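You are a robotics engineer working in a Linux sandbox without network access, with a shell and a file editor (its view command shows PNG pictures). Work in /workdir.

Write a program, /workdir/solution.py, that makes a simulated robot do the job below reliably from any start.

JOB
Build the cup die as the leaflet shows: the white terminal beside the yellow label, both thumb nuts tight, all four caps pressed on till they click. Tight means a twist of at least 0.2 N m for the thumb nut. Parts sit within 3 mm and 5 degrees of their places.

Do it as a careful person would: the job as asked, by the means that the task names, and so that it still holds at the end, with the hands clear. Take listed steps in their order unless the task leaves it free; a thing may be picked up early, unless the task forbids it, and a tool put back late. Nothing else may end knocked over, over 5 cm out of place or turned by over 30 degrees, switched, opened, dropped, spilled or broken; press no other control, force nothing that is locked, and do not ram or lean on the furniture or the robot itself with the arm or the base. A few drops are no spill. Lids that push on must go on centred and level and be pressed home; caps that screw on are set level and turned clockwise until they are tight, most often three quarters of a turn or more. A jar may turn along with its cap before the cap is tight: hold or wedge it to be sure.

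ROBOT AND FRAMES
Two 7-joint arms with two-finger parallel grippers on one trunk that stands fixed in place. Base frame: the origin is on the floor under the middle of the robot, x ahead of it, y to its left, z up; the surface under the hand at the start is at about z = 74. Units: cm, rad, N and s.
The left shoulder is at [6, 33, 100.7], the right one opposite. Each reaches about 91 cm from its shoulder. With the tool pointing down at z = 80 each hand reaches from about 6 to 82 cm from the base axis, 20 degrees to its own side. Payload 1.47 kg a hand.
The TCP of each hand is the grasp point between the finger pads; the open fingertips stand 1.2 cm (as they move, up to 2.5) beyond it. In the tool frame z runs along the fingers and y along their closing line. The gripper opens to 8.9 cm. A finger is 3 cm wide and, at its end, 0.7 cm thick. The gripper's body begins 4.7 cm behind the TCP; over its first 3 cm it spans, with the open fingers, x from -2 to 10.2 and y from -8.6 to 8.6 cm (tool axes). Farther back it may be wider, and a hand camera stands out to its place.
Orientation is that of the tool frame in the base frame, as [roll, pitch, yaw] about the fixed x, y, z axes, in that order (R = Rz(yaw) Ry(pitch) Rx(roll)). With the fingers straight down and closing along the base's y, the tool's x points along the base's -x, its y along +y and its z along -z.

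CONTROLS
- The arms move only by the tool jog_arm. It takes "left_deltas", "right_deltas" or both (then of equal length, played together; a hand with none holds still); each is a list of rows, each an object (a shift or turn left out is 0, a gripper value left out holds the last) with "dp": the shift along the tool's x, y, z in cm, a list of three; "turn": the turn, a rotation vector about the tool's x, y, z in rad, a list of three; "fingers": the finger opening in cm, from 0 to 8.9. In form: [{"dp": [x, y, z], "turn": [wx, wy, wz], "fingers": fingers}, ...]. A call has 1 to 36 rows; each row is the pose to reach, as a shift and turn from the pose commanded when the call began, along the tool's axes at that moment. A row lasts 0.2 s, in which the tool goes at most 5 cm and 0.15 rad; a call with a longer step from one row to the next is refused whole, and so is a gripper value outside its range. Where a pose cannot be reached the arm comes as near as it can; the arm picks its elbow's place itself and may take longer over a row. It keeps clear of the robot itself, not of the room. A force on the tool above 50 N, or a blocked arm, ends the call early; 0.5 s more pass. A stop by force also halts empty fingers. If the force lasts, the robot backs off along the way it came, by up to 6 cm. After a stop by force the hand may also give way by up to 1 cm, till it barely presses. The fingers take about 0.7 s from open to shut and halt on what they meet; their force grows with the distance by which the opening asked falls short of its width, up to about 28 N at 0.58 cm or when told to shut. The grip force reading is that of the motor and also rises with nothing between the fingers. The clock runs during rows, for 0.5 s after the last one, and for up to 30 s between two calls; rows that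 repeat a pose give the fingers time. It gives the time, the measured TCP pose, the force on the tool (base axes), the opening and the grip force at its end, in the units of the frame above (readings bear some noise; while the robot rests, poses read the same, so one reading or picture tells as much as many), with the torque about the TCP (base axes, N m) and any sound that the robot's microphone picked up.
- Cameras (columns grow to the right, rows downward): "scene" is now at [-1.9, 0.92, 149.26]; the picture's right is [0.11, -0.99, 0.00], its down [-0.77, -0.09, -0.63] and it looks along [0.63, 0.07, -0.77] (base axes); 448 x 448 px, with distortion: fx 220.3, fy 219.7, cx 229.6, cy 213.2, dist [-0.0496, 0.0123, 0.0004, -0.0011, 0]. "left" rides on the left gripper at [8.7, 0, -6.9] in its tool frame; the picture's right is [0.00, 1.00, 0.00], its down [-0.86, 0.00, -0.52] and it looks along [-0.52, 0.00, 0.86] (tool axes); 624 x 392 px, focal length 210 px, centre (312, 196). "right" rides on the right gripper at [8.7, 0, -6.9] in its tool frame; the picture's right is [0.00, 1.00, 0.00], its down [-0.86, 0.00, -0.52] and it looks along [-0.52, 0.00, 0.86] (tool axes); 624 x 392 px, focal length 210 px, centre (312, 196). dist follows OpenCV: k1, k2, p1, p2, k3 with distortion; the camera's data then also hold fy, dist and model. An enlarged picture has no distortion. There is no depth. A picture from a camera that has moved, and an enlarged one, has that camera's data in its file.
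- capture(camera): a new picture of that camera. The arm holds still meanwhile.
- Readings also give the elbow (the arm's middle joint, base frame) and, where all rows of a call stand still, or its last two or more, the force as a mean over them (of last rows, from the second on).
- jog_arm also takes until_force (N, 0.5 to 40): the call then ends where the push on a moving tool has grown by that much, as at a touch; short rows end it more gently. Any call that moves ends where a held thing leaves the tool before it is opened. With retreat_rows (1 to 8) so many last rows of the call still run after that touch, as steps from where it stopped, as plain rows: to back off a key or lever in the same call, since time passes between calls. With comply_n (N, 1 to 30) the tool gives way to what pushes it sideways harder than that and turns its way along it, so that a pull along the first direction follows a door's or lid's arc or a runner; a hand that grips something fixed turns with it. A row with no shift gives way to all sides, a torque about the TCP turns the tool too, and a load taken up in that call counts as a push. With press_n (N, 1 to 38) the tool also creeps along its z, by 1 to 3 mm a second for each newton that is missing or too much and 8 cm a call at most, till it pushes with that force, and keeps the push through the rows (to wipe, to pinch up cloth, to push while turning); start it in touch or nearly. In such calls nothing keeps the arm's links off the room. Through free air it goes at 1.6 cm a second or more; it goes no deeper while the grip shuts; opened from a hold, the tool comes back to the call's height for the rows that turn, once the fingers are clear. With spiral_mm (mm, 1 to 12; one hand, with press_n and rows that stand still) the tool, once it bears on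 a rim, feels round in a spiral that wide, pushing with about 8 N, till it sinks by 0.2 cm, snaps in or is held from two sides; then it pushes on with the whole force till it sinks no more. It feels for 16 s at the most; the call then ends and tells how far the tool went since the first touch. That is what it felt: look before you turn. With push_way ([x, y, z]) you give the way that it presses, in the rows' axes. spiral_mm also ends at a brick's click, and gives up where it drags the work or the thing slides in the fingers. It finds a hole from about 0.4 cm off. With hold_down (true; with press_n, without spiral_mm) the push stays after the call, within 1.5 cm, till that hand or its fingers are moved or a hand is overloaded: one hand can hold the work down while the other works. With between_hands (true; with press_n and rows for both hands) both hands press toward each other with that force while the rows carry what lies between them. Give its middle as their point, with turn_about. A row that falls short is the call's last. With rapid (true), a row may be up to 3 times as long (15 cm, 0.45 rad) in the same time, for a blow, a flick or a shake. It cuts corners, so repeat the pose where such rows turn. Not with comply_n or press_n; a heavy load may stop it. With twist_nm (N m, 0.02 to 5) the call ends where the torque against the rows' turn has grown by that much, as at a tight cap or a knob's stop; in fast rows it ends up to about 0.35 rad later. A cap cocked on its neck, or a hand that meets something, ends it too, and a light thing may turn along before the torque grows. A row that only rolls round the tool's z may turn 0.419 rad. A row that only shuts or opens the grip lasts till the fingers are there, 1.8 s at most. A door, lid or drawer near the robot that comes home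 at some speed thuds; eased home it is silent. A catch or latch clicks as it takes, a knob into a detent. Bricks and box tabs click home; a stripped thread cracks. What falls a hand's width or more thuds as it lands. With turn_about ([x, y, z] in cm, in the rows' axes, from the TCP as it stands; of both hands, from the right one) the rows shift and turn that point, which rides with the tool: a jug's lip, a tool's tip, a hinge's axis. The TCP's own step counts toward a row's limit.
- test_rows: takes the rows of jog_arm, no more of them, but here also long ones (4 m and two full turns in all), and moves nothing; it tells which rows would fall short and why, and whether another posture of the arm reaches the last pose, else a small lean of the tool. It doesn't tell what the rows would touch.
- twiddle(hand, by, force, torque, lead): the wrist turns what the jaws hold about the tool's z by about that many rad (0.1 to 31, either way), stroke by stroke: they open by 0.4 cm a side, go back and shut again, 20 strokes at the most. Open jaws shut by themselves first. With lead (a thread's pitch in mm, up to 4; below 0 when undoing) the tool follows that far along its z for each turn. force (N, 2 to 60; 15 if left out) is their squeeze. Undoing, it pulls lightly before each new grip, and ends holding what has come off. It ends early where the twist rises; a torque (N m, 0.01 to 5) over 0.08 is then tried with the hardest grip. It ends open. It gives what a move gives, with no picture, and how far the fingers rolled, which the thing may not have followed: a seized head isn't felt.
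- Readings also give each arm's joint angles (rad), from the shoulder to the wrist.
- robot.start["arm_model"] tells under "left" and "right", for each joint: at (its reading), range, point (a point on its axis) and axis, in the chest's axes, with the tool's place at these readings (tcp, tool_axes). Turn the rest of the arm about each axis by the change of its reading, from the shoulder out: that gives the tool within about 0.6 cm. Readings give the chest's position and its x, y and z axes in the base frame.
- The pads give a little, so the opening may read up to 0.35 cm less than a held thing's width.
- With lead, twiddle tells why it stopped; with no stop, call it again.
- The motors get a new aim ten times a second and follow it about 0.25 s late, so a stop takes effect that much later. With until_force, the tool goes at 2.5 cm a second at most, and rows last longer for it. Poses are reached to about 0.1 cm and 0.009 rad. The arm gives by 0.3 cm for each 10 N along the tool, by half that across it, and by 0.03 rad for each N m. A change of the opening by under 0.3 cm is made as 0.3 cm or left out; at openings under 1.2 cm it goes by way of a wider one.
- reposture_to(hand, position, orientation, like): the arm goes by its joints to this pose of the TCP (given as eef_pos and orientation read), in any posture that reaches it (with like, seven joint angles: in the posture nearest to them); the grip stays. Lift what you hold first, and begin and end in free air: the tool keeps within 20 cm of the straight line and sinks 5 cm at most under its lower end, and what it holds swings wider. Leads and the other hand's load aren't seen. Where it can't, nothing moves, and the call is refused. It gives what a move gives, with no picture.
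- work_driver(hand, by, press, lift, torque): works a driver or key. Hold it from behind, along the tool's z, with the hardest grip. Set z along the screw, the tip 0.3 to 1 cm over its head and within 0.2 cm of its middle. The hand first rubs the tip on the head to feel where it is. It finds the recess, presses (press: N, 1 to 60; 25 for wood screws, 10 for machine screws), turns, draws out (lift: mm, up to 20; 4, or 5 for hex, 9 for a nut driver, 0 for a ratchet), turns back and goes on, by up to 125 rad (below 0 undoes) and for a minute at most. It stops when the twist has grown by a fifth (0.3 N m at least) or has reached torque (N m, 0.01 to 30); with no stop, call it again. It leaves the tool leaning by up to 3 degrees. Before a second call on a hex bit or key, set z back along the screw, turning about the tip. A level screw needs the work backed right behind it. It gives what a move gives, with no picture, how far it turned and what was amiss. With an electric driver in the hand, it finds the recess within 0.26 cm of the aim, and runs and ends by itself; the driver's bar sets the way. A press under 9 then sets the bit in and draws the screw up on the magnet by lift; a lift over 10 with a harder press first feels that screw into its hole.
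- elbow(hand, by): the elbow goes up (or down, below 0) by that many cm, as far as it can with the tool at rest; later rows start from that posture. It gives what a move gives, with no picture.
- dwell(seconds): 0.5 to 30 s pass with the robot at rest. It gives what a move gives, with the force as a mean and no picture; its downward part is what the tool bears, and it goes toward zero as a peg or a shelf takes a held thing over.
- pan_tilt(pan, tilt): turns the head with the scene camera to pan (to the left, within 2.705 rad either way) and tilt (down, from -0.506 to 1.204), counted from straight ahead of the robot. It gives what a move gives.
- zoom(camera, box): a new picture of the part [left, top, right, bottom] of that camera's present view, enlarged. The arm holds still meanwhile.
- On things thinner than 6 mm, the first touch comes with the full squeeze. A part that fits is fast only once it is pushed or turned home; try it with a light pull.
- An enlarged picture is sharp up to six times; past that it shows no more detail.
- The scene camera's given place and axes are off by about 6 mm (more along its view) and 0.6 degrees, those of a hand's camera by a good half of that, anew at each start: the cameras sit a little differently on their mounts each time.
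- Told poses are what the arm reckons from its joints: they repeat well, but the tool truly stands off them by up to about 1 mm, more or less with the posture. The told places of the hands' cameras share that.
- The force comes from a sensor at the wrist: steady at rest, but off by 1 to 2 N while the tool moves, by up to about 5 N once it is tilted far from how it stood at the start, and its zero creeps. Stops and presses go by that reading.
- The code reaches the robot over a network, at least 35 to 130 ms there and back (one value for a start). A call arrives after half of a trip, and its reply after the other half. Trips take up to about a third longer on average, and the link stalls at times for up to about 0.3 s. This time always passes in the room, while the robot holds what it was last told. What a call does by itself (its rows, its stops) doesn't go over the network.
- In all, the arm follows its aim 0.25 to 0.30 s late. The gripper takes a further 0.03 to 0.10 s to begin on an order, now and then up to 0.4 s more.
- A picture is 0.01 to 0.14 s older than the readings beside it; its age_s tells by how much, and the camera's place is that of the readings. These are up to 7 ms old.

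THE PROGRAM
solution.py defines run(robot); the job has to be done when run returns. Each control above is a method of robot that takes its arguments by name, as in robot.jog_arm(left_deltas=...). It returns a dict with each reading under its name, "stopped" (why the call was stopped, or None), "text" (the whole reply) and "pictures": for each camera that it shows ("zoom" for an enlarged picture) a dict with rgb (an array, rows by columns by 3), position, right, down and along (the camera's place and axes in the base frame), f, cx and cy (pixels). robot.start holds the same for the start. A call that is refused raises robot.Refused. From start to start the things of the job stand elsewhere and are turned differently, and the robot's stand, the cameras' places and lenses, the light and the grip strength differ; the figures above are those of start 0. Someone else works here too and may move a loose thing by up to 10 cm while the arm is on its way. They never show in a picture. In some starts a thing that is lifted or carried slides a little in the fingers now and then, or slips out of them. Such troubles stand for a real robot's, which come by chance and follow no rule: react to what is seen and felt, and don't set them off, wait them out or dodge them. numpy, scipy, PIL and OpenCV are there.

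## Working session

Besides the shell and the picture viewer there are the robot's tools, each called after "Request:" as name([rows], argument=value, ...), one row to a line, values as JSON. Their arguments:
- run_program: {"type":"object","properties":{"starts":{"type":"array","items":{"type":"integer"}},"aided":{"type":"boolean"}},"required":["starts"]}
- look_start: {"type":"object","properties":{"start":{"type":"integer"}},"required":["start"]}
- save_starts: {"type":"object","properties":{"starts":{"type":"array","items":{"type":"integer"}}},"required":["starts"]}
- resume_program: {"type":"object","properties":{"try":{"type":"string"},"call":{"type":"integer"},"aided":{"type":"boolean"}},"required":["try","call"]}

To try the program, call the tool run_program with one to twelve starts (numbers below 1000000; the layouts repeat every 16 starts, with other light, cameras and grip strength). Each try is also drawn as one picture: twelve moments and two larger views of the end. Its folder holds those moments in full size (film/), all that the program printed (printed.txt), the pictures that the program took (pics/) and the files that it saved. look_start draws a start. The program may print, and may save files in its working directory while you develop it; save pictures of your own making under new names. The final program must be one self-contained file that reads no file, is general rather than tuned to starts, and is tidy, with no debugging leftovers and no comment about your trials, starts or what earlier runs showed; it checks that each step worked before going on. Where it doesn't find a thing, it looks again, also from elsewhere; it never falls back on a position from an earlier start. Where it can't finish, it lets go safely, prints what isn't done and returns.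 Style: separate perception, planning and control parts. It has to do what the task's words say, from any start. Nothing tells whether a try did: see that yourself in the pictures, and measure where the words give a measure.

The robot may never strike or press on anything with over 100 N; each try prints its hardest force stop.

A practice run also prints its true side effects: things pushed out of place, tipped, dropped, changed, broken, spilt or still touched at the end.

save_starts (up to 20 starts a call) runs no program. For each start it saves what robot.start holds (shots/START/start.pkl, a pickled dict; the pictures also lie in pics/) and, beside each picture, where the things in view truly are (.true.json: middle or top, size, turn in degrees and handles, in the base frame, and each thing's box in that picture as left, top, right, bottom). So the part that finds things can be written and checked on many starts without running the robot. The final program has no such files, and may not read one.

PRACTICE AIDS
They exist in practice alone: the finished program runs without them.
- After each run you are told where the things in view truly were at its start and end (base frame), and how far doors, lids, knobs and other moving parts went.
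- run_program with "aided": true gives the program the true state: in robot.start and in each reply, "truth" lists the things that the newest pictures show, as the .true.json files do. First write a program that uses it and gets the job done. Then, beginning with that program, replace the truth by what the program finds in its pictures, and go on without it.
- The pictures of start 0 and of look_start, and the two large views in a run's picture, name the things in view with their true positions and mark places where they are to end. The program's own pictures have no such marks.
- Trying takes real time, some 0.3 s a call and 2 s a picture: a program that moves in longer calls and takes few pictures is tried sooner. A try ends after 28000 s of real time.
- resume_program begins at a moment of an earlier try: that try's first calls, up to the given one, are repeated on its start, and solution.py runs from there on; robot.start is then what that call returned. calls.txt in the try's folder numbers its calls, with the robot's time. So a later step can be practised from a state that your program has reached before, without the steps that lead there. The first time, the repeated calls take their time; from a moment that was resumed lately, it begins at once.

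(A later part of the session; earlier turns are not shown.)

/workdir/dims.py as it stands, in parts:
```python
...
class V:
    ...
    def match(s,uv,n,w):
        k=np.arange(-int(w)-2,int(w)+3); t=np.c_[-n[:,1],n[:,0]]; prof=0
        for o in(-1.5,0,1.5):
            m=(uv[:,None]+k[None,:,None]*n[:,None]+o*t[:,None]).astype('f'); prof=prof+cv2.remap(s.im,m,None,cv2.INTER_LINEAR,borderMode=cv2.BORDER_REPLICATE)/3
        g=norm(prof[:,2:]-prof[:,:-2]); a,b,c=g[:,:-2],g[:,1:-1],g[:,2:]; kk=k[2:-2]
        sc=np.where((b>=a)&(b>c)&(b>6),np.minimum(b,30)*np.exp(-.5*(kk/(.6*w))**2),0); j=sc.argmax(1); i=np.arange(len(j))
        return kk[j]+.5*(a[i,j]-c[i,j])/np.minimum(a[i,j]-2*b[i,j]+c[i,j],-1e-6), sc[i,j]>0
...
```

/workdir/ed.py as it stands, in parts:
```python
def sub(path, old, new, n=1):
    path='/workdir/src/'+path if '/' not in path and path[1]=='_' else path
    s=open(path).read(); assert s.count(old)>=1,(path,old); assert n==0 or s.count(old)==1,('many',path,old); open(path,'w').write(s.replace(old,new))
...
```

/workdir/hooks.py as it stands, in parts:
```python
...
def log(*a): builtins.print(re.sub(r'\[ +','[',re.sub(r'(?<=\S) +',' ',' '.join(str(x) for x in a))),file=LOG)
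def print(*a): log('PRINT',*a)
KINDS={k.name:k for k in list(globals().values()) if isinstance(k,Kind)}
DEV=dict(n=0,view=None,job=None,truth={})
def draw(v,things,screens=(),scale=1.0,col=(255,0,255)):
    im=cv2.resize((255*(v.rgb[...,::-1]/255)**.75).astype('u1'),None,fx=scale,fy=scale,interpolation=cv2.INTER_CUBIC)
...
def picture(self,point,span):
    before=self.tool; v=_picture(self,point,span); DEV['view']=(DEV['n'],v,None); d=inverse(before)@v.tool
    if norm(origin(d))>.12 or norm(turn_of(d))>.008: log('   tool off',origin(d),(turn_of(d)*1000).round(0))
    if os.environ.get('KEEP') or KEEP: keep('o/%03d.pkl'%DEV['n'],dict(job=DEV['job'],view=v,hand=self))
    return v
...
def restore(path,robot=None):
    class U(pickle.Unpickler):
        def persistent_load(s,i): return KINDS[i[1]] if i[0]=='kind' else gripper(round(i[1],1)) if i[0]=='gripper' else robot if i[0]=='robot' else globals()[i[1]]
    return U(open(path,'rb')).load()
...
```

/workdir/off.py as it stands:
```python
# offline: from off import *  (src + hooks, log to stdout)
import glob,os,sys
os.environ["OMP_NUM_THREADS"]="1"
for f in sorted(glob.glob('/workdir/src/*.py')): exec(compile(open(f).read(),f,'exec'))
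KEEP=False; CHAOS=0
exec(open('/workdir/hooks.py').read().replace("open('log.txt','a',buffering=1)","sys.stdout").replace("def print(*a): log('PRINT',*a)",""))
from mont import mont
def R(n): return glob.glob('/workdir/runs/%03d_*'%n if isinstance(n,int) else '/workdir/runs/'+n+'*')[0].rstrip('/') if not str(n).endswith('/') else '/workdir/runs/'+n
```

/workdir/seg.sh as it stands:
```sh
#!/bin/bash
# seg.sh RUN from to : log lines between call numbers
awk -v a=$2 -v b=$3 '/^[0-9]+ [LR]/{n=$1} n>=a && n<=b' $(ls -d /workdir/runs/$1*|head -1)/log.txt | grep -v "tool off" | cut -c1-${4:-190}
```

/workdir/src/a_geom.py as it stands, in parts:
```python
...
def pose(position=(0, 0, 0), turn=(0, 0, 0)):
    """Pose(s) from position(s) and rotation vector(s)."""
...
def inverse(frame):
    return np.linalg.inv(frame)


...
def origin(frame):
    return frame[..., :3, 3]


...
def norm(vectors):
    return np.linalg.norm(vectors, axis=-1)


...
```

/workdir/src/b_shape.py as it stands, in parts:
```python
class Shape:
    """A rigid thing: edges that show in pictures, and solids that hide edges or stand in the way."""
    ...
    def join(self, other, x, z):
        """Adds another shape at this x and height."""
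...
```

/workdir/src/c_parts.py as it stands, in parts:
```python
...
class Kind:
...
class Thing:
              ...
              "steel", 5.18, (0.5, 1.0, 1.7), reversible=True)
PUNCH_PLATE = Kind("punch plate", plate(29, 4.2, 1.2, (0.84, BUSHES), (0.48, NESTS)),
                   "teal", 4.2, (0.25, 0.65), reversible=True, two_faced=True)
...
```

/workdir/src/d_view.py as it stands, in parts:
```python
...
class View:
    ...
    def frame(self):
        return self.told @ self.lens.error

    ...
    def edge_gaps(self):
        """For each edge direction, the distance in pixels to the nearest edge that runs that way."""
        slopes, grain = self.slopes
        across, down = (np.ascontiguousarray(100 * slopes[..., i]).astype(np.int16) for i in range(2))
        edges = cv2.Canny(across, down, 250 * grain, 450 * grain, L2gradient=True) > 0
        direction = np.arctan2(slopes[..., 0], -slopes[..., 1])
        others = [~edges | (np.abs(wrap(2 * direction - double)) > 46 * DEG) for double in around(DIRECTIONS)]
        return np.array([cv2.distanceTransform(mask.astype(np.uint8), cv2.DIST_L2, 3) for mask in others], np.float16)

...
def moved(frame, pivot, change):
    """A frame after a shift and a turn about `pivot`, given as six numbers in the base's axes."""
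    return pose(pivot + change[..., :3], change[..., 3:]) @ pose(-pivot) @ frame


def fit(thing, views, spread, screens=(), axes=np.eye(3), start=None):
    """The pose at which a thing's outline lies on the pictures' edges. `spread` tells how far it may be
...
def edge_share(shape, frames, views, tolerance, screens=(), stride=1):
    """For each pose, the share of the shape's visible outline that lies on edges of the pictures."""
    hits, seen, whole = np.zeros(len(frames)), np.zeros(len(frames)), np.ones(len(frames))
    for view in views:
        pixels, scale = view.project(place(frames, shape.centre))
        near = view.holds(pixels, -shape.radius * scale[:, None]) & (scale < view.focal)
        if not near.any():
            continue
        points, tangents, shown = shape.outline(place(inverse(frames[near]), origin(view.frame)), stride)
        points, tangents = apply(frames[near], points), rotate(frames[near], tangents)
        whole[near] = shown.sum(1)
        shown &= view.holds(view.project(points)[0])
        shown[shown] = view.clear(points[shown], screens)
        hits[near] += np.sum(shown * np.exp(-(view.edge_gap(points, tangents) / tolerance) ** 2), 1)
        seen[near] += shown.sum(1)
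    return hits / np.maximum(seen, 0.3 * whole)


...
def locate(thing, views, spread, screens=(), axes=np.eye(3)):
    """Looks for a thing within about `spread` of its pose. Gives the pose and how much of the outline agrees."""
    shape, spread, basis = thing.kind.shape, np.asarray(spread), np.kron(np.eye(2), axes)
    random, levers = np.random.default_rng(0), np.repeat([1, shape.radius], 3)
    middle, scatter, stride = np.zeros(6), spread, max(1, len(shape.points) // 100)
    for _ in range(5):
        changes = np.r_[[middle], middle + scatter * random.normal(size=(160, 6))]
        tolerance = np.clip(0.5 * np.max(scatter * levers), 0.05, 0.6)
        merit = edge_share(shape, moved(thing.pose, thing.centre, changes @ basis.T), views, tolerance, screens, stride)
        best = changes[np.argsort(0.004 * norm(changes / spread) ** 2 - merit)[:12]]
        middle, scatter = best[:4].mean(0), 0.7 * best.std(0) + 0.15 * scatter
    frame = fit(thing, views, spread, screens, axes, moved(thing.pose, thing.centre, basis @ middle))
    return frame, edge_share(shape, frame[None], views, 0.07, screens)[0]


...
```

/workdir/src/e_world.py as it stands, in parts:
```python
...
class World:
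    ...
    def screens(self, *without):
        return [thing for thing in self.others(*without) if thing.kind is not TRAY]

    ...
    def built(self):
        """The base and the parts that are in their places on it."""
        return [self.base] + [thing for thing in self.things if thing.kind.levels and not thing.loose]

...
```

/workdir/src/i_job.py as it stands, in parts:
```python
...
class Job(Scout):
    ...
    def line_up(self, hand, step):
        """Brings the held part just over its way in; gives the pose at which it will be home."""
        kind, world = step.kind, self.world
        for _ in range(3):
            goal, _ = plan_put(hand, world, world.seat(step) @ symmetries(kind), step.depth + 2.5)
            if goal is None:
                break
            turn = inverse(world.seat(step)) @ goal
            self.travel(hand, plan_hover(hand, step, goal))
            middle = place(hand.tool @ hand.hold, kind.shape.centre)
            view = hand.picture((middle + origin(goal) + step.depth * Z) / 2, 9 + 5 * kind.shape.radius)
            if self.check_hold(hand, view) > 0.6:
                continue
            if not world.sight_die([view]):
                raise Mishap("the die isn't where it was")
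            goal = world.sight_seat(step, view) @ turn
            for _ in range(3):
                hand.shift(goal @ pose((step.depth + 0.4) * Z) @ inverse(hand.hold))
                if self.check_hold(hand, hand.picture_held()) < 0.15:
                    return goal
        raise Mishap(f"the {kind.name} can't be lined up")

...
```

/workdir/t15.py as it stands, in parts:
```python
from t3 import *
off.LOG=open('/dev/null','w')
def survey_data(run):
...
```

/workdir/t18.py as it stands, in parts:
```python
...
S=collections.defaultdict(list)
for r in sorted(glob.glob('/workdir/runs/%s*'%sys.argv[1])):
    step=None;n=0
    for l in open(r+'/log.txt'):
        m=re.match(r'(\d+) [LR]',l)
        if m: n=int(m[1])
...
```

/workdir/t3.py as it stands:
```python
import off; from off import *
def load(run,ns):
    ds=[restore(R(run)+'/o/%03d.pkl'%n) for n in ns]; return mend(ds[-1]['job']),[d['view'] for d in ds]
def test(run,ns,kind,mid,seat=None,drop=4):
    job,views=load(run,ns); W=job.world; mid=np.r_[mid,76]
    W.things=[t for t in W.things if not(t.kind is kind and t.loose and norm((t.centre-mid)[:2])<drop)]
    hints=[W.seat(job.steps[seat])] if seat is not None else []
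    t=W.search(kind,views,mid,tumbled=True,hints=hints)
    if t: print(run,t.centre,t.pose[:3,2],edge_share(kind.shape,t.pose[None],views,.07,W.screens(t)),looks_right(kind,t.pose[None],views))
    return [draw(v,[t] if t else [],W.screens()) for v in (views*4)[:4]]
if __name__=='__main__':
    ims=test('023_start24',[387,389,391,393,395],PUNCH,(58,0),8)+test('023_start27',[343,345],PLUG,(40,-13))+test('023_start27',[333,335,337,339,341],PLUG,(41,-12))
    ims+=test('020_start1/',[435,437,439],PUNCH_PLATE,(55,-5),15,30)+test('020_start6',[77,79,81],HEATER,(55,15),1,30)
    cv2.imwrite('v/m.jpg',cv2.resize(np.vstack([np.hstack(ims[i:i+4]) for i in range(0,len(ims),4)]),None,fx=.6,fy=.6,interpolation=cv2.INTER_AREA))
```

```bash
cd /workdir && ./seg.sh 026_start59 560 600 | grep -v '^[0-9]* [LR] [0-9]*r f8.9'; grep -h "calibrate" runs/026_start6[01]/log.txt; grep -h "sight_die" runs/026_start60/log.txt | awk '{print $4,$5,$6}' | tr '\n' ';' | cut -c1-1500
```

```text
560 R 4r p[58.61 6.17 89.91] F[-0.8 -1. 5.8] w0.00
561 R 4r p[58.57 6.14 89.89] F[0.9 0.2 10.9] w0.00
562 R 4r p[58.5 6.12 89.87] F[0.9 0.6 15.3] w0.00
563 R 4r p[58.52 6.09 89.78] F[2. 1.7 19.9] w0.00 | heard: snap
564 R 5r p[58.56 6.12 89.8 ] F[1.5 1.3 2. ] w0.00
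PRINT pressed -0.033544685099172966 True
565 R 4r p[58.46 6.08 91.82] F[0.5 0.4 -0.4] w0.00
   locate[sight_die] die share 0.63 d[-0.03 -0.13 0. ] turn[0. -0. -0.5]
   locate[sight_part] punch cap share 0.87 d[0.05 0.03 -0.12] turn[0.2 -0.3 0. ]
   part [-0.03 0.05 -0.12]
=== right punch cap (checkpoint 566, real 2941s)
   plan_pick right cost 1.3 direct True p[62.41 -21.51 78.65] head -165 tilt -0 hold [-0. 0. 3.4] 1.4s
   refine punch cap merit 0.95 at [62.5 -21.42 76.06] lean 0.0
569 R 5r f3.2 p[62.61 -21.42 79.9 ] F[0.7 0.6 0. ] w3.15
   refine punch cap merit 0.93 at [62.55 -21.38 76.06] lean 0.0
571 R 3r p[62.6 -21.42 79.82] F[0.5 0.7 0.2] w3.15
572 R 4r until_=5 p[62.61 -21.44 78.64] F[0.4 0.7 0.1] w3.15
573 R 1r f0.0 p[62.61 -21.43 78.65] F[0.6 0.9 0.5] w1.77
   held 0.80 d[-0.04 0. 0.04] turn[-0.1 0.2 -0. ]
   plan_put p[58.5 0.23 89.11] head -90 tilt -0 c1.1 0.1s
575 R 30r p[58.55 0.2 92.34] F[0.9 0.9 -0.1] w1.77
   held 0.74 d[-0.04 0.01 0.05] turn[-0.1 -0.2 0. ]
   locate[sight_die] die share 0.44 d[0.02 0.57 -0. ] turn[-0. 0. -0.]
   locate[sight_seat] cup punch share 0.22 d[0.04 0.08 -0. ] turn[-0.2 0.2 -0. ]
577 R 4r p[58.61 0.74 90.58] F[0.9 0.5 0.2] w1.77
   held 0.75 d[-0.02 0. 0.02] turn[-0. 0.2 -0. ]
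579 R 10r until_=3 p[58.63 0.75 90.14] F[0.9 0.5 0.5] w1.77 STOP 6: touch
PRINT gap 1.01 [0. 0. 0.3 -0.04 0.01 0. ]
580 R 20r p[58.56 0.79 90.14] F[0.2 0. 4. ] w1.77
581 R 7r until_=3 p[58.54 0.78 90.14] F[0.7 0.2 0.9] w1.77 STOP 4: touch
PRINT gap 1.01 [-0.2 -0.3 0.7 -0.02 -0.01 -0.01]
582 R 20r p[58.68 0.78 90.14] F[1.3 1.9 3.3] w1.77
583 R 7r until_=3 p[58.66 0.76 90.14] F[0.7 0.9 0.7] w1.77 STOP 4: touch
PRINT gap 1.01 [-0.2 0.4 0.5 -0.06 -0.04 -0.01]
584 R 10r press_=10 spiral=4 p[58.45 0.43 89.24] F[0.4 -0.5 1.8] w1.77 STOP 10: it sank and bears again, or is held from two sides | the right tool went since the first touch: [-0.18, -0.32,
585 R 4r until_=3 p[58.55 0.52 89.25] F[0. -0.9 0.9] w1.77 STOP 4: touch
PRINT gap 0.12 [-0.9 -1.4 0.7 -0.08 -0.03 -0.01]
586 R 1r f2.6 p[58.5 0.52 89.15] F[0.7 0.7 -0.3] w2.55
587 R 4r p[58.43 0.51 91.79] F[0.8 0.6 -0.2] w2.55
   locate[sight_die] die share 0.33 d[-0.03 -0. -0. ] turn[-0. 0. 0.3]
   locate[sight_part] punch cap share 0.67 d[-0.06 -0.03 0.03] turn[0. -0.2 0. ]
   part [0.03 -0.06 0.63]
=== MISHAP right punch cap: it isn't home (checkpoint 588, real 3071s)
PRINT right punch cap: it isn't home
589 R 4r until_=15 p[58.49 0.61 92.81] F[0.6 1.1 -0.2] w2.55
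   locate[sight_die] die share 0.72 d[-0.04 -0.61 -0. ] turn[-0. 0. 0.3]
   review missing [] 4s
=== right punch cap (checkpoint 599, real 3094s)
   plan_pick right cost 1.3 direct True p[58.42 0.27 89.59] head -150 tilt 0 hold [-0. 0. 3.4] 1.9s
   refine punch cap merit 0.92 at [58.59 0.34 86.81] lean 0.7
   calibrate 0.87 [58.66 2.94 76.77] [-0.19 -0.52 0.19]
   calibrate 0.87 [58.66 2.94 76.76] [-0.2 -0.51 0.2 ]
   calibrate 0.90 [58.47 3.04 76.82] [-0.11 -0.19 0.49]
   calibrate 0.89 [58.46 3.05 76.79] [-0.1 -0.19 0.52]
   calibrate 0.89 [53.53 -11.98 76.83] [-0.07 0.13 0.15]
   calibrate 0.90 [53.53 -11.97 76.82] [-0.07 0.12 0.18]
   calibrate 0.89 [53.44 -11.92 76.93] [-0.16 -0.21 0.09]
   calibrate 0.89 [53.43 -11.92 76.87] [-0.15 -0.2 0.15]
0.69 d[0.13 -0.08;0.81 d[-0.06 0.01;0.72 d[0.04 0.1;0.80 d[-0.12 0.03;0.71 d[-0.01 -0.11;0.93 d[-0.07 0.01;0.85 d[0.07 0.04;0.82 d[0.03 -0.01;0.86 d[0.27 -0.21;0.87 d[-0.01 -0.04;0.84 d[0.03 0.04;0.68 d[-0.32 0.17;0.75 d[0.04 0.09;0.75 d[-0.04 -0.06;0.86 d[0.32 -0.19;0.84 d[-0.01 -0.04;0.89 d[0.01 0.04;0.86 d[-0.02 -0.04;0.85 d[-0. 0.01;0.80 d[0.04 -0.01;0.85 d[-0.28 0.17;0.89 d[-0.01 0.06;0.82 d[0.04 0.01;0.82 d[-0.03 -0.03;0.81 d[0.04 0.;0.87 d[-0.02 -0.01;0.77 d[0.34 -0.22;0.74 d[-0.02 -0.01;0.66 d[-0.07 0.08;0.69 d[-0.01 0.02;0.72 d[0.12 -0.14;0.77 d[0.01 0.05;0.74 d[-0.23 0.13;0.77 d[-0.03 0.;0.53 d[0.18 -0.06;0.61 d[0.04 0.03;0.67 d[-0.09 0.05;0.52 d[-0.19 0.05;0.75 d[0.23 -0.09;0.82 d[0.02 -0.07;0.83 d[-0.18 0.06;0.85 d[0.25 -0.07;0.86 d[0. -0.03;0.88 d[0. 0.02;0.69 d[-0.18 0.05;0.84 d[-0.14 0.13;0.87 d[-0.03 0.;0.85 d[-0.01 0.01;0.73 d[0.28 -0.15;0.71 d[0.01 0.03;0.78 d[-0.24 0.19;0.64 d[0.01 -0.;0.57 d[0.01 0.;
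```

```bash
cd /workdir && cat > t19.py <<'E'
from t3 import *
off.LOG=open('/dev/null','w')
def cases(pattern,want='sight_seat'):
    for r in sorted(glob.glob('/workdir/runs/%s*'%pattern)):
        L=[l for l in open(r+'/log.txt') if 'tool off' not in l]; n=0; step=None
        for i,l in enumerate(L):
            m=re.match(r'(\d+) [LR]',l)
            if m: n=int(m[1])
            m=re.match(r'=== (?!MISHAP)(.*) \(check',l)
            if m: step=m[1]
            if 'locate[sight_die]' in l and (want in L[i+1] or want=='sight_seat' and "die isn't" in L[i+1]):
                f=r+'/o/%03d.pkl'%(n+1)
                if os.path.exists(f): yield r[-2:],n+1,step,f
def die_of(W,without=None):
    parts,shape,old=[t for t in W.built() if t is not without],Shape(),W.base.pose
    for part in parts: shape.join(part.kind.shape,*origin(inverse(old)@part.pose)[::2])
    return Thing(Kind('die',shape,'steel'),old),W.screens(*parts)
if __name__=='__main__':
  rnd=np.random.default_rng(1)
  for run,n,step,f in cases('026'):
    if not('cap' in step or 'punch plate' in step): continue
    d=restore(f); W=d['job'].world; v=d['view']; die,scr=die_of(W); sp=.2*np.array([1,1,.015,.0025,.0025,.05])
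    sh=lambda fr,t: edge_share(die.kind.shape,fr[None],[v],t,scr)[0]
    fr,s=locate(die,[v],sp,scr); out='%s %d %-16s old %.2f new %.2f (.15: %.2f %.2f) d%.2f |'%(run,n,step,sh(die.pose,.07),s,sh(die.pose,.15),sh(fr,.15),norm(origin(fr)-origin(die.pose)))
    for size in (1.5,5):
        a=rnd.uniform(0,6.3); t=replace(die,pose=pose((size*np.cos(a),size*np.sin(a),0))@die.pose); g,s=locate(t,[v],sp,scr); out+=' %.2f/%.2f'%(s,sh(g,.15))
    print(out,flush=True)
E
time python t19.py
```

```text
49 573 punch plate      old 0.58 new 0.59 (.15: 0.76 0.76) d0.07 | 0.18/0.26 0.07/0.12
49 589 left pillar cap  old 0.70 new 0.74 (.15: 0.86 0.88) d0.03 | 0.16/0.27 0.10/0.13
49 647 right pillar cap old 0.28 new 0.40 (.15: 0.46 0.50) d0.13 | 0.03/0.06 0.12/0.15
49 671 right pillar cap old 0.23 new 0.41 (.15: 0.38 0.50) d0.19 | 0.17/0.23 0.08/0.11
49 695 right pillar cap old 0.25 new 0.41 (.15: 0.43 0.50) d0.17 | 0.07/0.12 0.02/0.05
49 719 right pillar cap old 0.28 new 0.42 (.15: 0.45 0.50) d0.15 | 0.07/0.11 0.06/0.10
49 743 right pillar cap old 0.21 new 0.41 (.15: 0.37 0.50) d0.25 | 0.03/0.06 0.03/0.06
49 767 right pillar cap old 0.22 new 0.40 (.15: 0.36 0.48) d0.25 | 0.03/0.06 0.10/0.12
49 822 right pillar cap old 0.61 new 0.55 (.15: 0.82 0.78) d0.14 | 0.12/0.20 0.06/0.12
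49 847 left punch cap   old 0.64 new 0.78 (.15: 0.82 0.89) d0.06 | 0.07/0.15 0.31/0.37
49 872 right punch cap  old 0.29 new 0.66 (.15: 0.51 0.83) d0.28 | 0.28/0.35 0.14/0.20
51 575 punch plate      old 0.66 new 0.69 (.15: 0.83 0.85) d0.05 | 0.10/0.16 0.10/0.17
51 591 left pillar cap  old 0.68 new 0.83 (.15: 0.86 0.92) d0.09 | 0.37/0.43 0.24/0.35
51 619 right pillar cap old 0.48 new 0.73 (.15: 0.73 0.85) d0.11 | 0.16/0.29 0.05/0.09
51 647 left punch cap   old 0.75 new 0.79 (.15: 0.90 0.91) d0.11 | 0.31/0.49 0.21/0.26
51 676 right punch cap  old 0.73 new 0.81 (.15: 0.87 0.91) d0.06 | 0.07/0.14 0.12/0.14
54 382 punch plate      old 0.57 new 0.73 (.15: 0.79 0.88) d0.12 | 0.13/0.21 0.19/0.30
54 401 left pillar cap  old 0.77 new 0.74 (.15: 0.92 0.88) d0.10 | 0.19/0.30 0.13/0.17
54 426 right pillar cap old 0.32 new 0.52 (.15: 0.49 0.58) d0.12 | 0.05/0.10 0.10/0.11
54 451 left punch cap   old 0.71 new 0.83 (.15: 0.88 0.94) d0.08 | 0.05/0.10 0.11/0.12
54 478 right punch cap  old 0.72 new 0.89 (.15: 0.88 0.96) d0.06 | 0.16/0.30 0.24/0.34
58 495 punch plate      old 0.65 new 0.71 (.15: 0.85 0.87) d0.12 | 0.17/0.29 0.43/0.56
58 513 left pillar cap  old 0.46 new 0.46 (.15: 0.57 0.57) d0.06 | 0.06/0.10 0.08/0.12
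58 540 right pillar cap old 0.30 new 0.73 (.15: 0.58 0.90) d0.17 | 0.16/0.26 0.37/0.51
58 565 left punch cap   old 0.74 new 0.80 (.15: 0.90 0.92) d0.14 | 0.26/0.43 0.06/0.09
58 592 right punch cap  old 0.80 new 0.81 (.15: 0.92 0.93) d0.02 | 0.36/0.55 0.21/0.30
59 475 punch plate      old 0.58 new 0.72 (.15: 0.79 0.88) d0.14 | 0.15/0.23 0.17/0.26
59 493 left pillar cap  old 0.61 new 0.75 (.15: 0.81 0.90) d0.15 | 0.42/0.57 0.14/0.19
59 523 right pillar cap old 0.24 new 0.43 (.15: 0.38 0.51) d0.21 | 0.08/0.11 0.01/0.02
59 548 left punch cap   old 0.32 new 0.59 (.15: 0.58 0.71) d0.19 | 0.14/0.20 0.14/0.22
59 576 right punch cap  old 0.48 new 0.44 (.15: 0.63 0.59) d0.57 | 0.46/0.55 0.05/0.10
59 623 right punch cap  old 0.65 new 0.84 (.15: 0.86 0.94) d0.16 | 0.19/0.29 0.17/0.25
60 483 punch plate      old 0.54 new 0.67 (.15: 0.74 0.84) d0.11 | 0.21/0.30 0.19/0.28
60 501 left pillar cap  old 0.50 new 0.75 (.15: 0.70 0.88) d0.24 | 0.50/0.61 0.20/0.25
60 529 right pillar cap old 0.43 new 0.85 (.15: 0.70 0.95) d0.26 | 0.50/0.64 0.01/0.04
60 600 left punch cap   old 0.45 new 0.84 (.15: 0.73 0.95) d0.19 | 0.09/0.14 0.13/0.16
60 695 right punch cap  old 0.35 new 0.78 (.15: 0.55 0.91) d0.30 | 0.10/0.14 0.08/0.13
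61 396 punch plate      old 0.67 new 0.76 (.15: 0.85 0.90) d0.06 | 0.20/0.30 0.05/0.10
61 412 left pillar cap  old 0.32 new 0.39 (.15: 0.41 0.44) d0.11 | 0.13/0.17 0.08/0.09
61 436 left pillar cap  old 0.72 new 0.84 (.15: 0.88 0.94) d0.13 | 0.48/0.57 0.22/0.29
61 462 right pillar cap old 0.80 new 0.80 (.15: 0.92 0.91) d0.01 | 0.12/0.23 0.12/0.16
61 489 left punch cap   old 0.37 new 0.88 (.15: 0.59 0.96) d0.11 | 0.61/0.70 0.32/0.37
61 516 right punch cap  old 0.67 new 0.65 (.15: 0.78 0.75) d0.30 | 0.55/0.59 0.22/0.25
63 474 punch plate      old 0.37 new 0.73 (.15: 0.61 0.88) d0.24 | 0.26/0.41 0.15/0.23
63 492 left pillar cap  old 0.59 new 0.80 (.15: 0.81 0.92) d0.18 | 0.18/0.24 0.27/0.38
63 520 right pillar cap old 0.14 new 0.53 (.15: 0.32 0.59) d0.23 | 0.21/0.24 0.01/0.02
63 545 left punch cap   old 0.72 new 0.84 (.15: 0.90 0.95) d0.13 | 0.10/0.18 0.05/0.11
63 573 right punch cap  old 0.59 new 0.83 (.15: 0.80 0.94) d0.17 | 0.45/0.58 0.05/0.08
real	0m54.794s
user	0m53.502s
sys	0m0.380s
```

```bash
cd /workdir && cp -r src src_old5 && cat > e5.py <<'E'
from ed import *
sub('d_view','''        return np.array([cv2.distanceTransform(mask.astype(np.uint8), cv2.DIST_L2, 3) for mask in others], np.float16)''',
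'''        gaps = [cv2.distanceTransform(mask.astype(np.uint8), cv2.DIST_L2, 3) for mask in others]
        return np.minimum(gaps, 1000).astype(np.float16)''')
sub('d_view','''    """For each pose, the share of the shape's visible outline that lies on edges of the pictures."""''',
'''    """For each pose, the share of the shape's visible outline that lies on edges of the pictures.
    Where only a little of the outline is visible, the share counts for less."""''')
sub('d_view','''    return hits / np.maximum(seen, 0.3 * whole)''','''    return hits / np.maximum(seen, np.minimum(0.3 * whole, 150 / stride))''')
sub('d_view','''    middle, scatter, stride = np.zeros(6), spread, max(1, len(shape.points) // 100)''','''    middle, scatter, stride = np.zeros(6), spread, np.clip(len(shape.points) // 100, 1, 12)''')
sub('d_view','''    frame = fit(thing, views, spread, screens, axes, moved(thing.pose, thing.centre, basis @ middle))
    return frame, edge_share(shape, frame[None], views, 0.07, screens)[0]''',
'''    starts = thing.pose, moved(thing.pose, thing.centre, basis @ middle)
    frames = np.array([fit(thing, views, spread, screens, axes, start) for start in starts])
    shares = edge_share(shape, frames, views, 0.07, screens)
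    return frames[shares.argmax()], shares.max()''')
E
cat ed.py; python e5.py && time python t19.py
```

```text
def sub(path, old, new, n=1):
    path='/workdir/src/'+path if '/' not in path and path[1]=='_' else path
    s=open(path).read(); assert s.count(old)>=1,(path,old); assert n==0 or s.count(old)==1,('many',path,old); open(path,'w').write(s.replace(old,new))
def between(path, start, end, new):
    """replaces from `start` up to (not including) `end`"""
    path='/workdir/src/'+path if '/' not in path and path[1]=='_' else path
    s=open(path).read(); i=s.index(start); j=s.index(end,i+1) if end else len(s); open(path,'w').write(s[:i]+new+s[j:])Traceback (most recent call last):
  File "/workdir/e5.py", line 2, in <module>
    sub('d_view','''        return np.array([cv2.distanceTransform(mask.astype(np.uint8), cv2.DIST_L2, 3) for mask in others], np.float16)''',
    ~~~^^^^^^^^^^^^^^^^^^^^^^^^^^^^^^^^^^^^^^^^^^^^^^^^^^^^^^^^^^^^^^^^^^^^^^^^^^^^^^^^^^^^^^^^^^^^^^^^^^^^^^^^^^^^^^^^^^^^^^^^^^^^^^^^^^^^^^^
    '''        gaps = [cv2.distanceTransform(mask.astype(np.uint8), cv2.DIST_L2, 3) for mask in others]
    ^^^^^^^^^^^^^^^^^^^^^^^^^^^^^^^^^^^^^^^^^^^^^^^^^^^^^^^^^^^^^^^^^^^^^^^^^^^^^^^^^^^^^^^^^^^^^^^^^^^
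            return np.minimum(gaps, 1000).astype(np.float16)''')
            ^^^^^^^^^^^^^^^^^^^^^^^^^^^^^^^^^^^^^^^^^^^^^^^^^^^^
  File "/workdir/ed.py", line 3, in sub
    s=open(path).read(); assert s.count(old)>=1,(path,old); assert n==0 or s.count(old)==1,('many',path,old); open(path,'w').write(s.replace(old,new))
      ~~~~^^^^^^
FileNotFoundError: [Errno 2] No such file or directory: '/workdir/src/d_view'
```

```bash
cd /workdir && sed -i "s/sub('d_view'/sub('d_view.py'/" e5.py && python e5.py && time python t19.py
```

```text
49 573 punch plate      old 0.58 new 0.59 (.15: 0.76 0.75) d0.07 | 0.20/0.30 0.14/0.22
49 589 left pillar cap  old 0.70 new 0.76 (.15: 0.86 0.89) d0.08 | 0.43/0.53 0.27/0.36
49 647 right pillar cap old 0.48 new 0.68 (.15: 0.76 0.85) d0.13 | 0.15/0.20 0.09/0.12
49 671 right pillar cap old 0.39 new 0.72 (.15: 0.63 0.87) d0.19 | 0.30/0.36 0.09/0.12
49 695 right pillar cap old 0.42 new 0.72 (.15: 0.73 0.88) d0.17 | 0.12/0.18 0.21/0.25
49 719 right pillar cap old 0.47 new 0.73 (.15: 0.75 0.88) d0.15 | 0.28/0.34 0.11/0.15
49 743 right pillar cap old 0.35 new 0.71 (.15: 0.62 0.86) d0.25 | 0.06/0.12 0.07/0.10
49 767 right pillar cap old 0.37 new 0.72 (.15: 0.60 0.87) d0.25 | 0.38/0.44 0.10/0.12
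49 822 right pillar cap old 0.61 new 0.61 (.15: 0.82 0.82) d0.02 | 0.18/0.25 0.07/0.12
49 847 left punch cap   old 0.64 new 0.77 (.15: 0.82 0.89) d0.02 | 0.31/0.35 0.37/0.44
49 872 right punch cap  old 0.29 new 0.69 (.15: 0.51 0.83) d0.28 | 0.28/0.35 0.09/0.16
51 575 punch plate      old 0.66 new 0.69 (.15: 0.83 0.85) d0.05 | 0.10/0.16 0.12/0.19
51 591 left pillar cap  old 0.68 new 0.83 (.15: 0.86 0.92) d0.08 | 0.37/0.43 0.48/0.58
51 619 right pillar cap old 0.52 new 0.80 (.15: 0.78 0.91) d0.10 | 0.27/0.37 0.11/0.15
51 647 left punch cap   old 0.75 new 0.81 (.15: 0.90 0.92) d0.04 | 0.48/0.61 0.31/0.34
51 676 right punch cap  old 0.73 new 0.80 (.15: 0.87 0.90) d0.06 | 0.15/0.21 0.34/0.41
54 382 punch plate      old 0.57 new 0.73 (.15: 0.79 0.88) d0.10 | 0.15/0.22 0.18/0.29
54 401 left pillar cap  old 0.77 new 0.81 (.15: 0.92 0.93) d0.10 | 0.28/0.34 0.18/0.22
54 426 right pillar cap old 0.53 new 0.85 (.15: 0.80 0.95) d0.12 | 0.19/0.32 0.09/0.11
54 451 left punch cap   old 0.71 new 0.82 (.15: 0.88 0.94) d0.05 | 0.12/0.18 0.40/0.44
54 478 right punch cap  old 0.72 new 0.88 (.15: 0.88 0.96) d0.05 | 0.20/0.33 0.24/0.33
58 495 punch plate      old 0.65 new 0.70 (.15: 0.85 0.88) d0.08 | 0.18/0.29 0.42/0.55
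58 513 left pillar cap  old 0.68 new 0.89 (.15: 0.85 0.97) d0.22 | 0.43/0.54 0.15/0.23
58 540 right pillar cap old 0.30 new 0.77 (.15: 0.58 0.92) d0.19 | 0.16/0.24 0.44/0.56
58 565 left punch cap   old 0.74 new 0.79 (.15: 0.90 0.92) d0.10 | 0.32/0.45 0.18/0.27
58 592 right punch cap  old 0.80 new 0.81 (.15: 0.92 0.93) d0.10 | 0.53/0.67 0.22/0.30
59 475 punch plate      old 0.58 new 0.72 (.15: 0.79 0.88) d0.14 | 0.15/0.23 0.15/0.24
59 493 left pillar cap  old 0.61 new 0.79 (.15: 0.81 0.90) d0.23 | 0.54/0.65 0.16/0.17
59 523 right pillar cap old 0.40 new 0.76 (.15: 0.64 0.90) d0.21 | 0.08/0.15 0.04/0.06
59 548 left punch cap   old 0.39 new 0.73 (.15: 0.70 0.86) d0.19 | 0.18/0.24 0.12/0.20
59 576 right punch cap  old 0.68 new 0.78 (.15: 0.88 0.91) d0.17 | 0.51/0.61 0.07/0.13
59 623 right punch cap  old 0.65 new 0.83 (.15: 0.86 0.94) d0.14 | 0.17/0.32 0.17/0.25
60 483 punch plate      old 0.54 new 0.72 (.15: 0.74 0.88) d0.13 | 0.20/0.30 0.21/0.30
60 501 left pillar cap  old 0.50 new 0.75 (.15: 0.70 0.88) d0.24 | 0.50/0.61 0.20/0.25
60 529 right pillar cap old 0.43 new 0.85 (.15: 0.70 0.95) d0.25 | 0.47/0.58 0.33/0.38
60 600 left punch cap   old 0.45 new 0.84 (.15: 0.73 0.95) d0.19 | 0.23/0.34 0.12/0.18
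60 695 right punch cap  old 0.35 new 0.78 (.15: 0.55 0.91) d0.30 | 0.32/0.44 0.09/0.13
61 396 punch plate      old 0.67 new 0.76 (.15: 0.85 0.90) d0.06 | 0.22/0.34 0.17/0.26
61 412 left pillar cap  old 0.71 new 0.84 (.15: 0.90 0.95) d0.13 | 0.13/0.19 0.18/0.20
61 436 left pillar cap  old 0.72 new 0.84 (.15: 0.88 0.94) d0.14 | 0.49/0.57 0.36/0.47
61 462 right pillar cap old 0.80 new 0.81 (.15: 0.92 0.92) d0.02 | 0.21/0.29 0.24/0.30
61 489 left punch cap   old 0.37 new 0.87 (.15: 0.59 0.95) d0.11 | 0.63/0.74 0.32/0.37
61 516 right punch cap  old 0.80 new 0.91 (.15: 0.93 0.97) d0.05 | 0.64/0.67 0.22/0.25
63 474 punch plate      old 0.37 new 0.73 (.15: 0.61 0.88) d0.24 | 0.23/0.35 0.11/0.19
63 492 left pillar cap  old 0.59 new 0.82 (.15: 0.81 0.93) d0.17 | 0.36/0.51 0.26/0.35
63 520 right pillar cap old 0.22 new 0.83 (.15: 0.52 0.93) d0.23 | 0.30/0.35 0.16/0.19
63 545 left punch cap   old 0.72 new 0.84 (.15: 0.90 0.95) d0.14 | 0.17/0.25 0.36/0.39
63 573 right punch cap  old 0.59 new 0.83 (.15: 0.80 0.94) d0.16 | 0.68/0.76 0.11/0.16
real	2m23.664s
user	2m21.560s
sys	0m0.353s
```

```bash
cd /workdir && cat > t20.py <<'E'
import re,glob,sys,numpy as np
for r in sorted(glob.glob('/workdir/runs/02[0-9]*')):
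    step=None;n=0;prev=''
    for l in open(r+'/log.txt'):
        m=re.match(r'(\d+) [LR]',l)
        if m: n=int(m[1]); prev=l
        m=re.match(r'=== (?!MISHAP)(?:left |right )?(.*) \(check',l)
        if m: step=m[1]
        m=re.match(r' +held ([\d.]+) d\[(.*?)\] turn\[(.*?)\]',l)
        if m and 'f0.0' not in prev:
            d=np.array(m[2].split(),float); t=np.array(m[3].split(),float)
            if np.linalg.norm(d)>.22 or abs(t[1])>2.5: print(r[-11:],n,step,m[1],d,t)
E
python t20.py
```

```text
/020_start1 73 heater plate 0.89 [-0.01  0.    0.24] [-0.   2.7 -0.2]
/020_start1 313 cup punch 0.86 [-0.03 -0.01  0.36] [ 0.  -0.6 -0. ]
/020_start3 204 thumb nut 0.92 [-0.14 -0.    0.17] [-0.  -0.7  0. ]
/020_start3 326 guide pillar 0.81 [-0.06  0.    0.29] [ 0.   2.9 -0. ]
/020_start3 344 guide pillar 0.78 [0.2  0.02 1.37] [-0.2 -6.   0. ]
/020_start3 346 guide pillar 0.82 [-0.08 -0.    0.3 ] [ 0.  -0.5  0. ]
023_start24 131 heater plate 0.91 [-0.01 -0.    0.4 ] [ 0.   2.5 -0. ]
024_start24 262 ejector plug 0.88 [-0.31 -0.01  0.28] [ 0. -2. -0.]
024_start24 596 guide pillar 0.88 [ 0.21 -0.02 -0.07] [0.1 1.1 0. ]
024_start25 475 cup punch 0.84 [-0.06 -0.01  0.36] [ 0.  -0.3 -0. ]
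026_start49 406 guide pillar 0.78 [-0.33  0.01  0.34] [0. 1. 0.]
026_start51 441 guide pillar 0.75 [-0.1  -0.    0.18] [ 0.  3. -0.]
026_start59 315 cup punch 0.79 [-0.03 -0.    0.36] [-0.   0.3  0. ]
026_start60 346 draw ring 0.93 [-0.   -0.01  0.59] [ 0.  -0.2  0. ]
026_start60 380 guide pillar 0.81 [ 0.22 -0.01 -0.05] [0.  1.3 0. ]
026_start60 414 rubber spring 0.89 [-0.13  0.    0.3 ] [ 0.1 -0.8  0. ]
026_start63 318 guide pillar 0.73 [-0.25  0.06  0.13] [-0.2 -0.6 -0. ]
```

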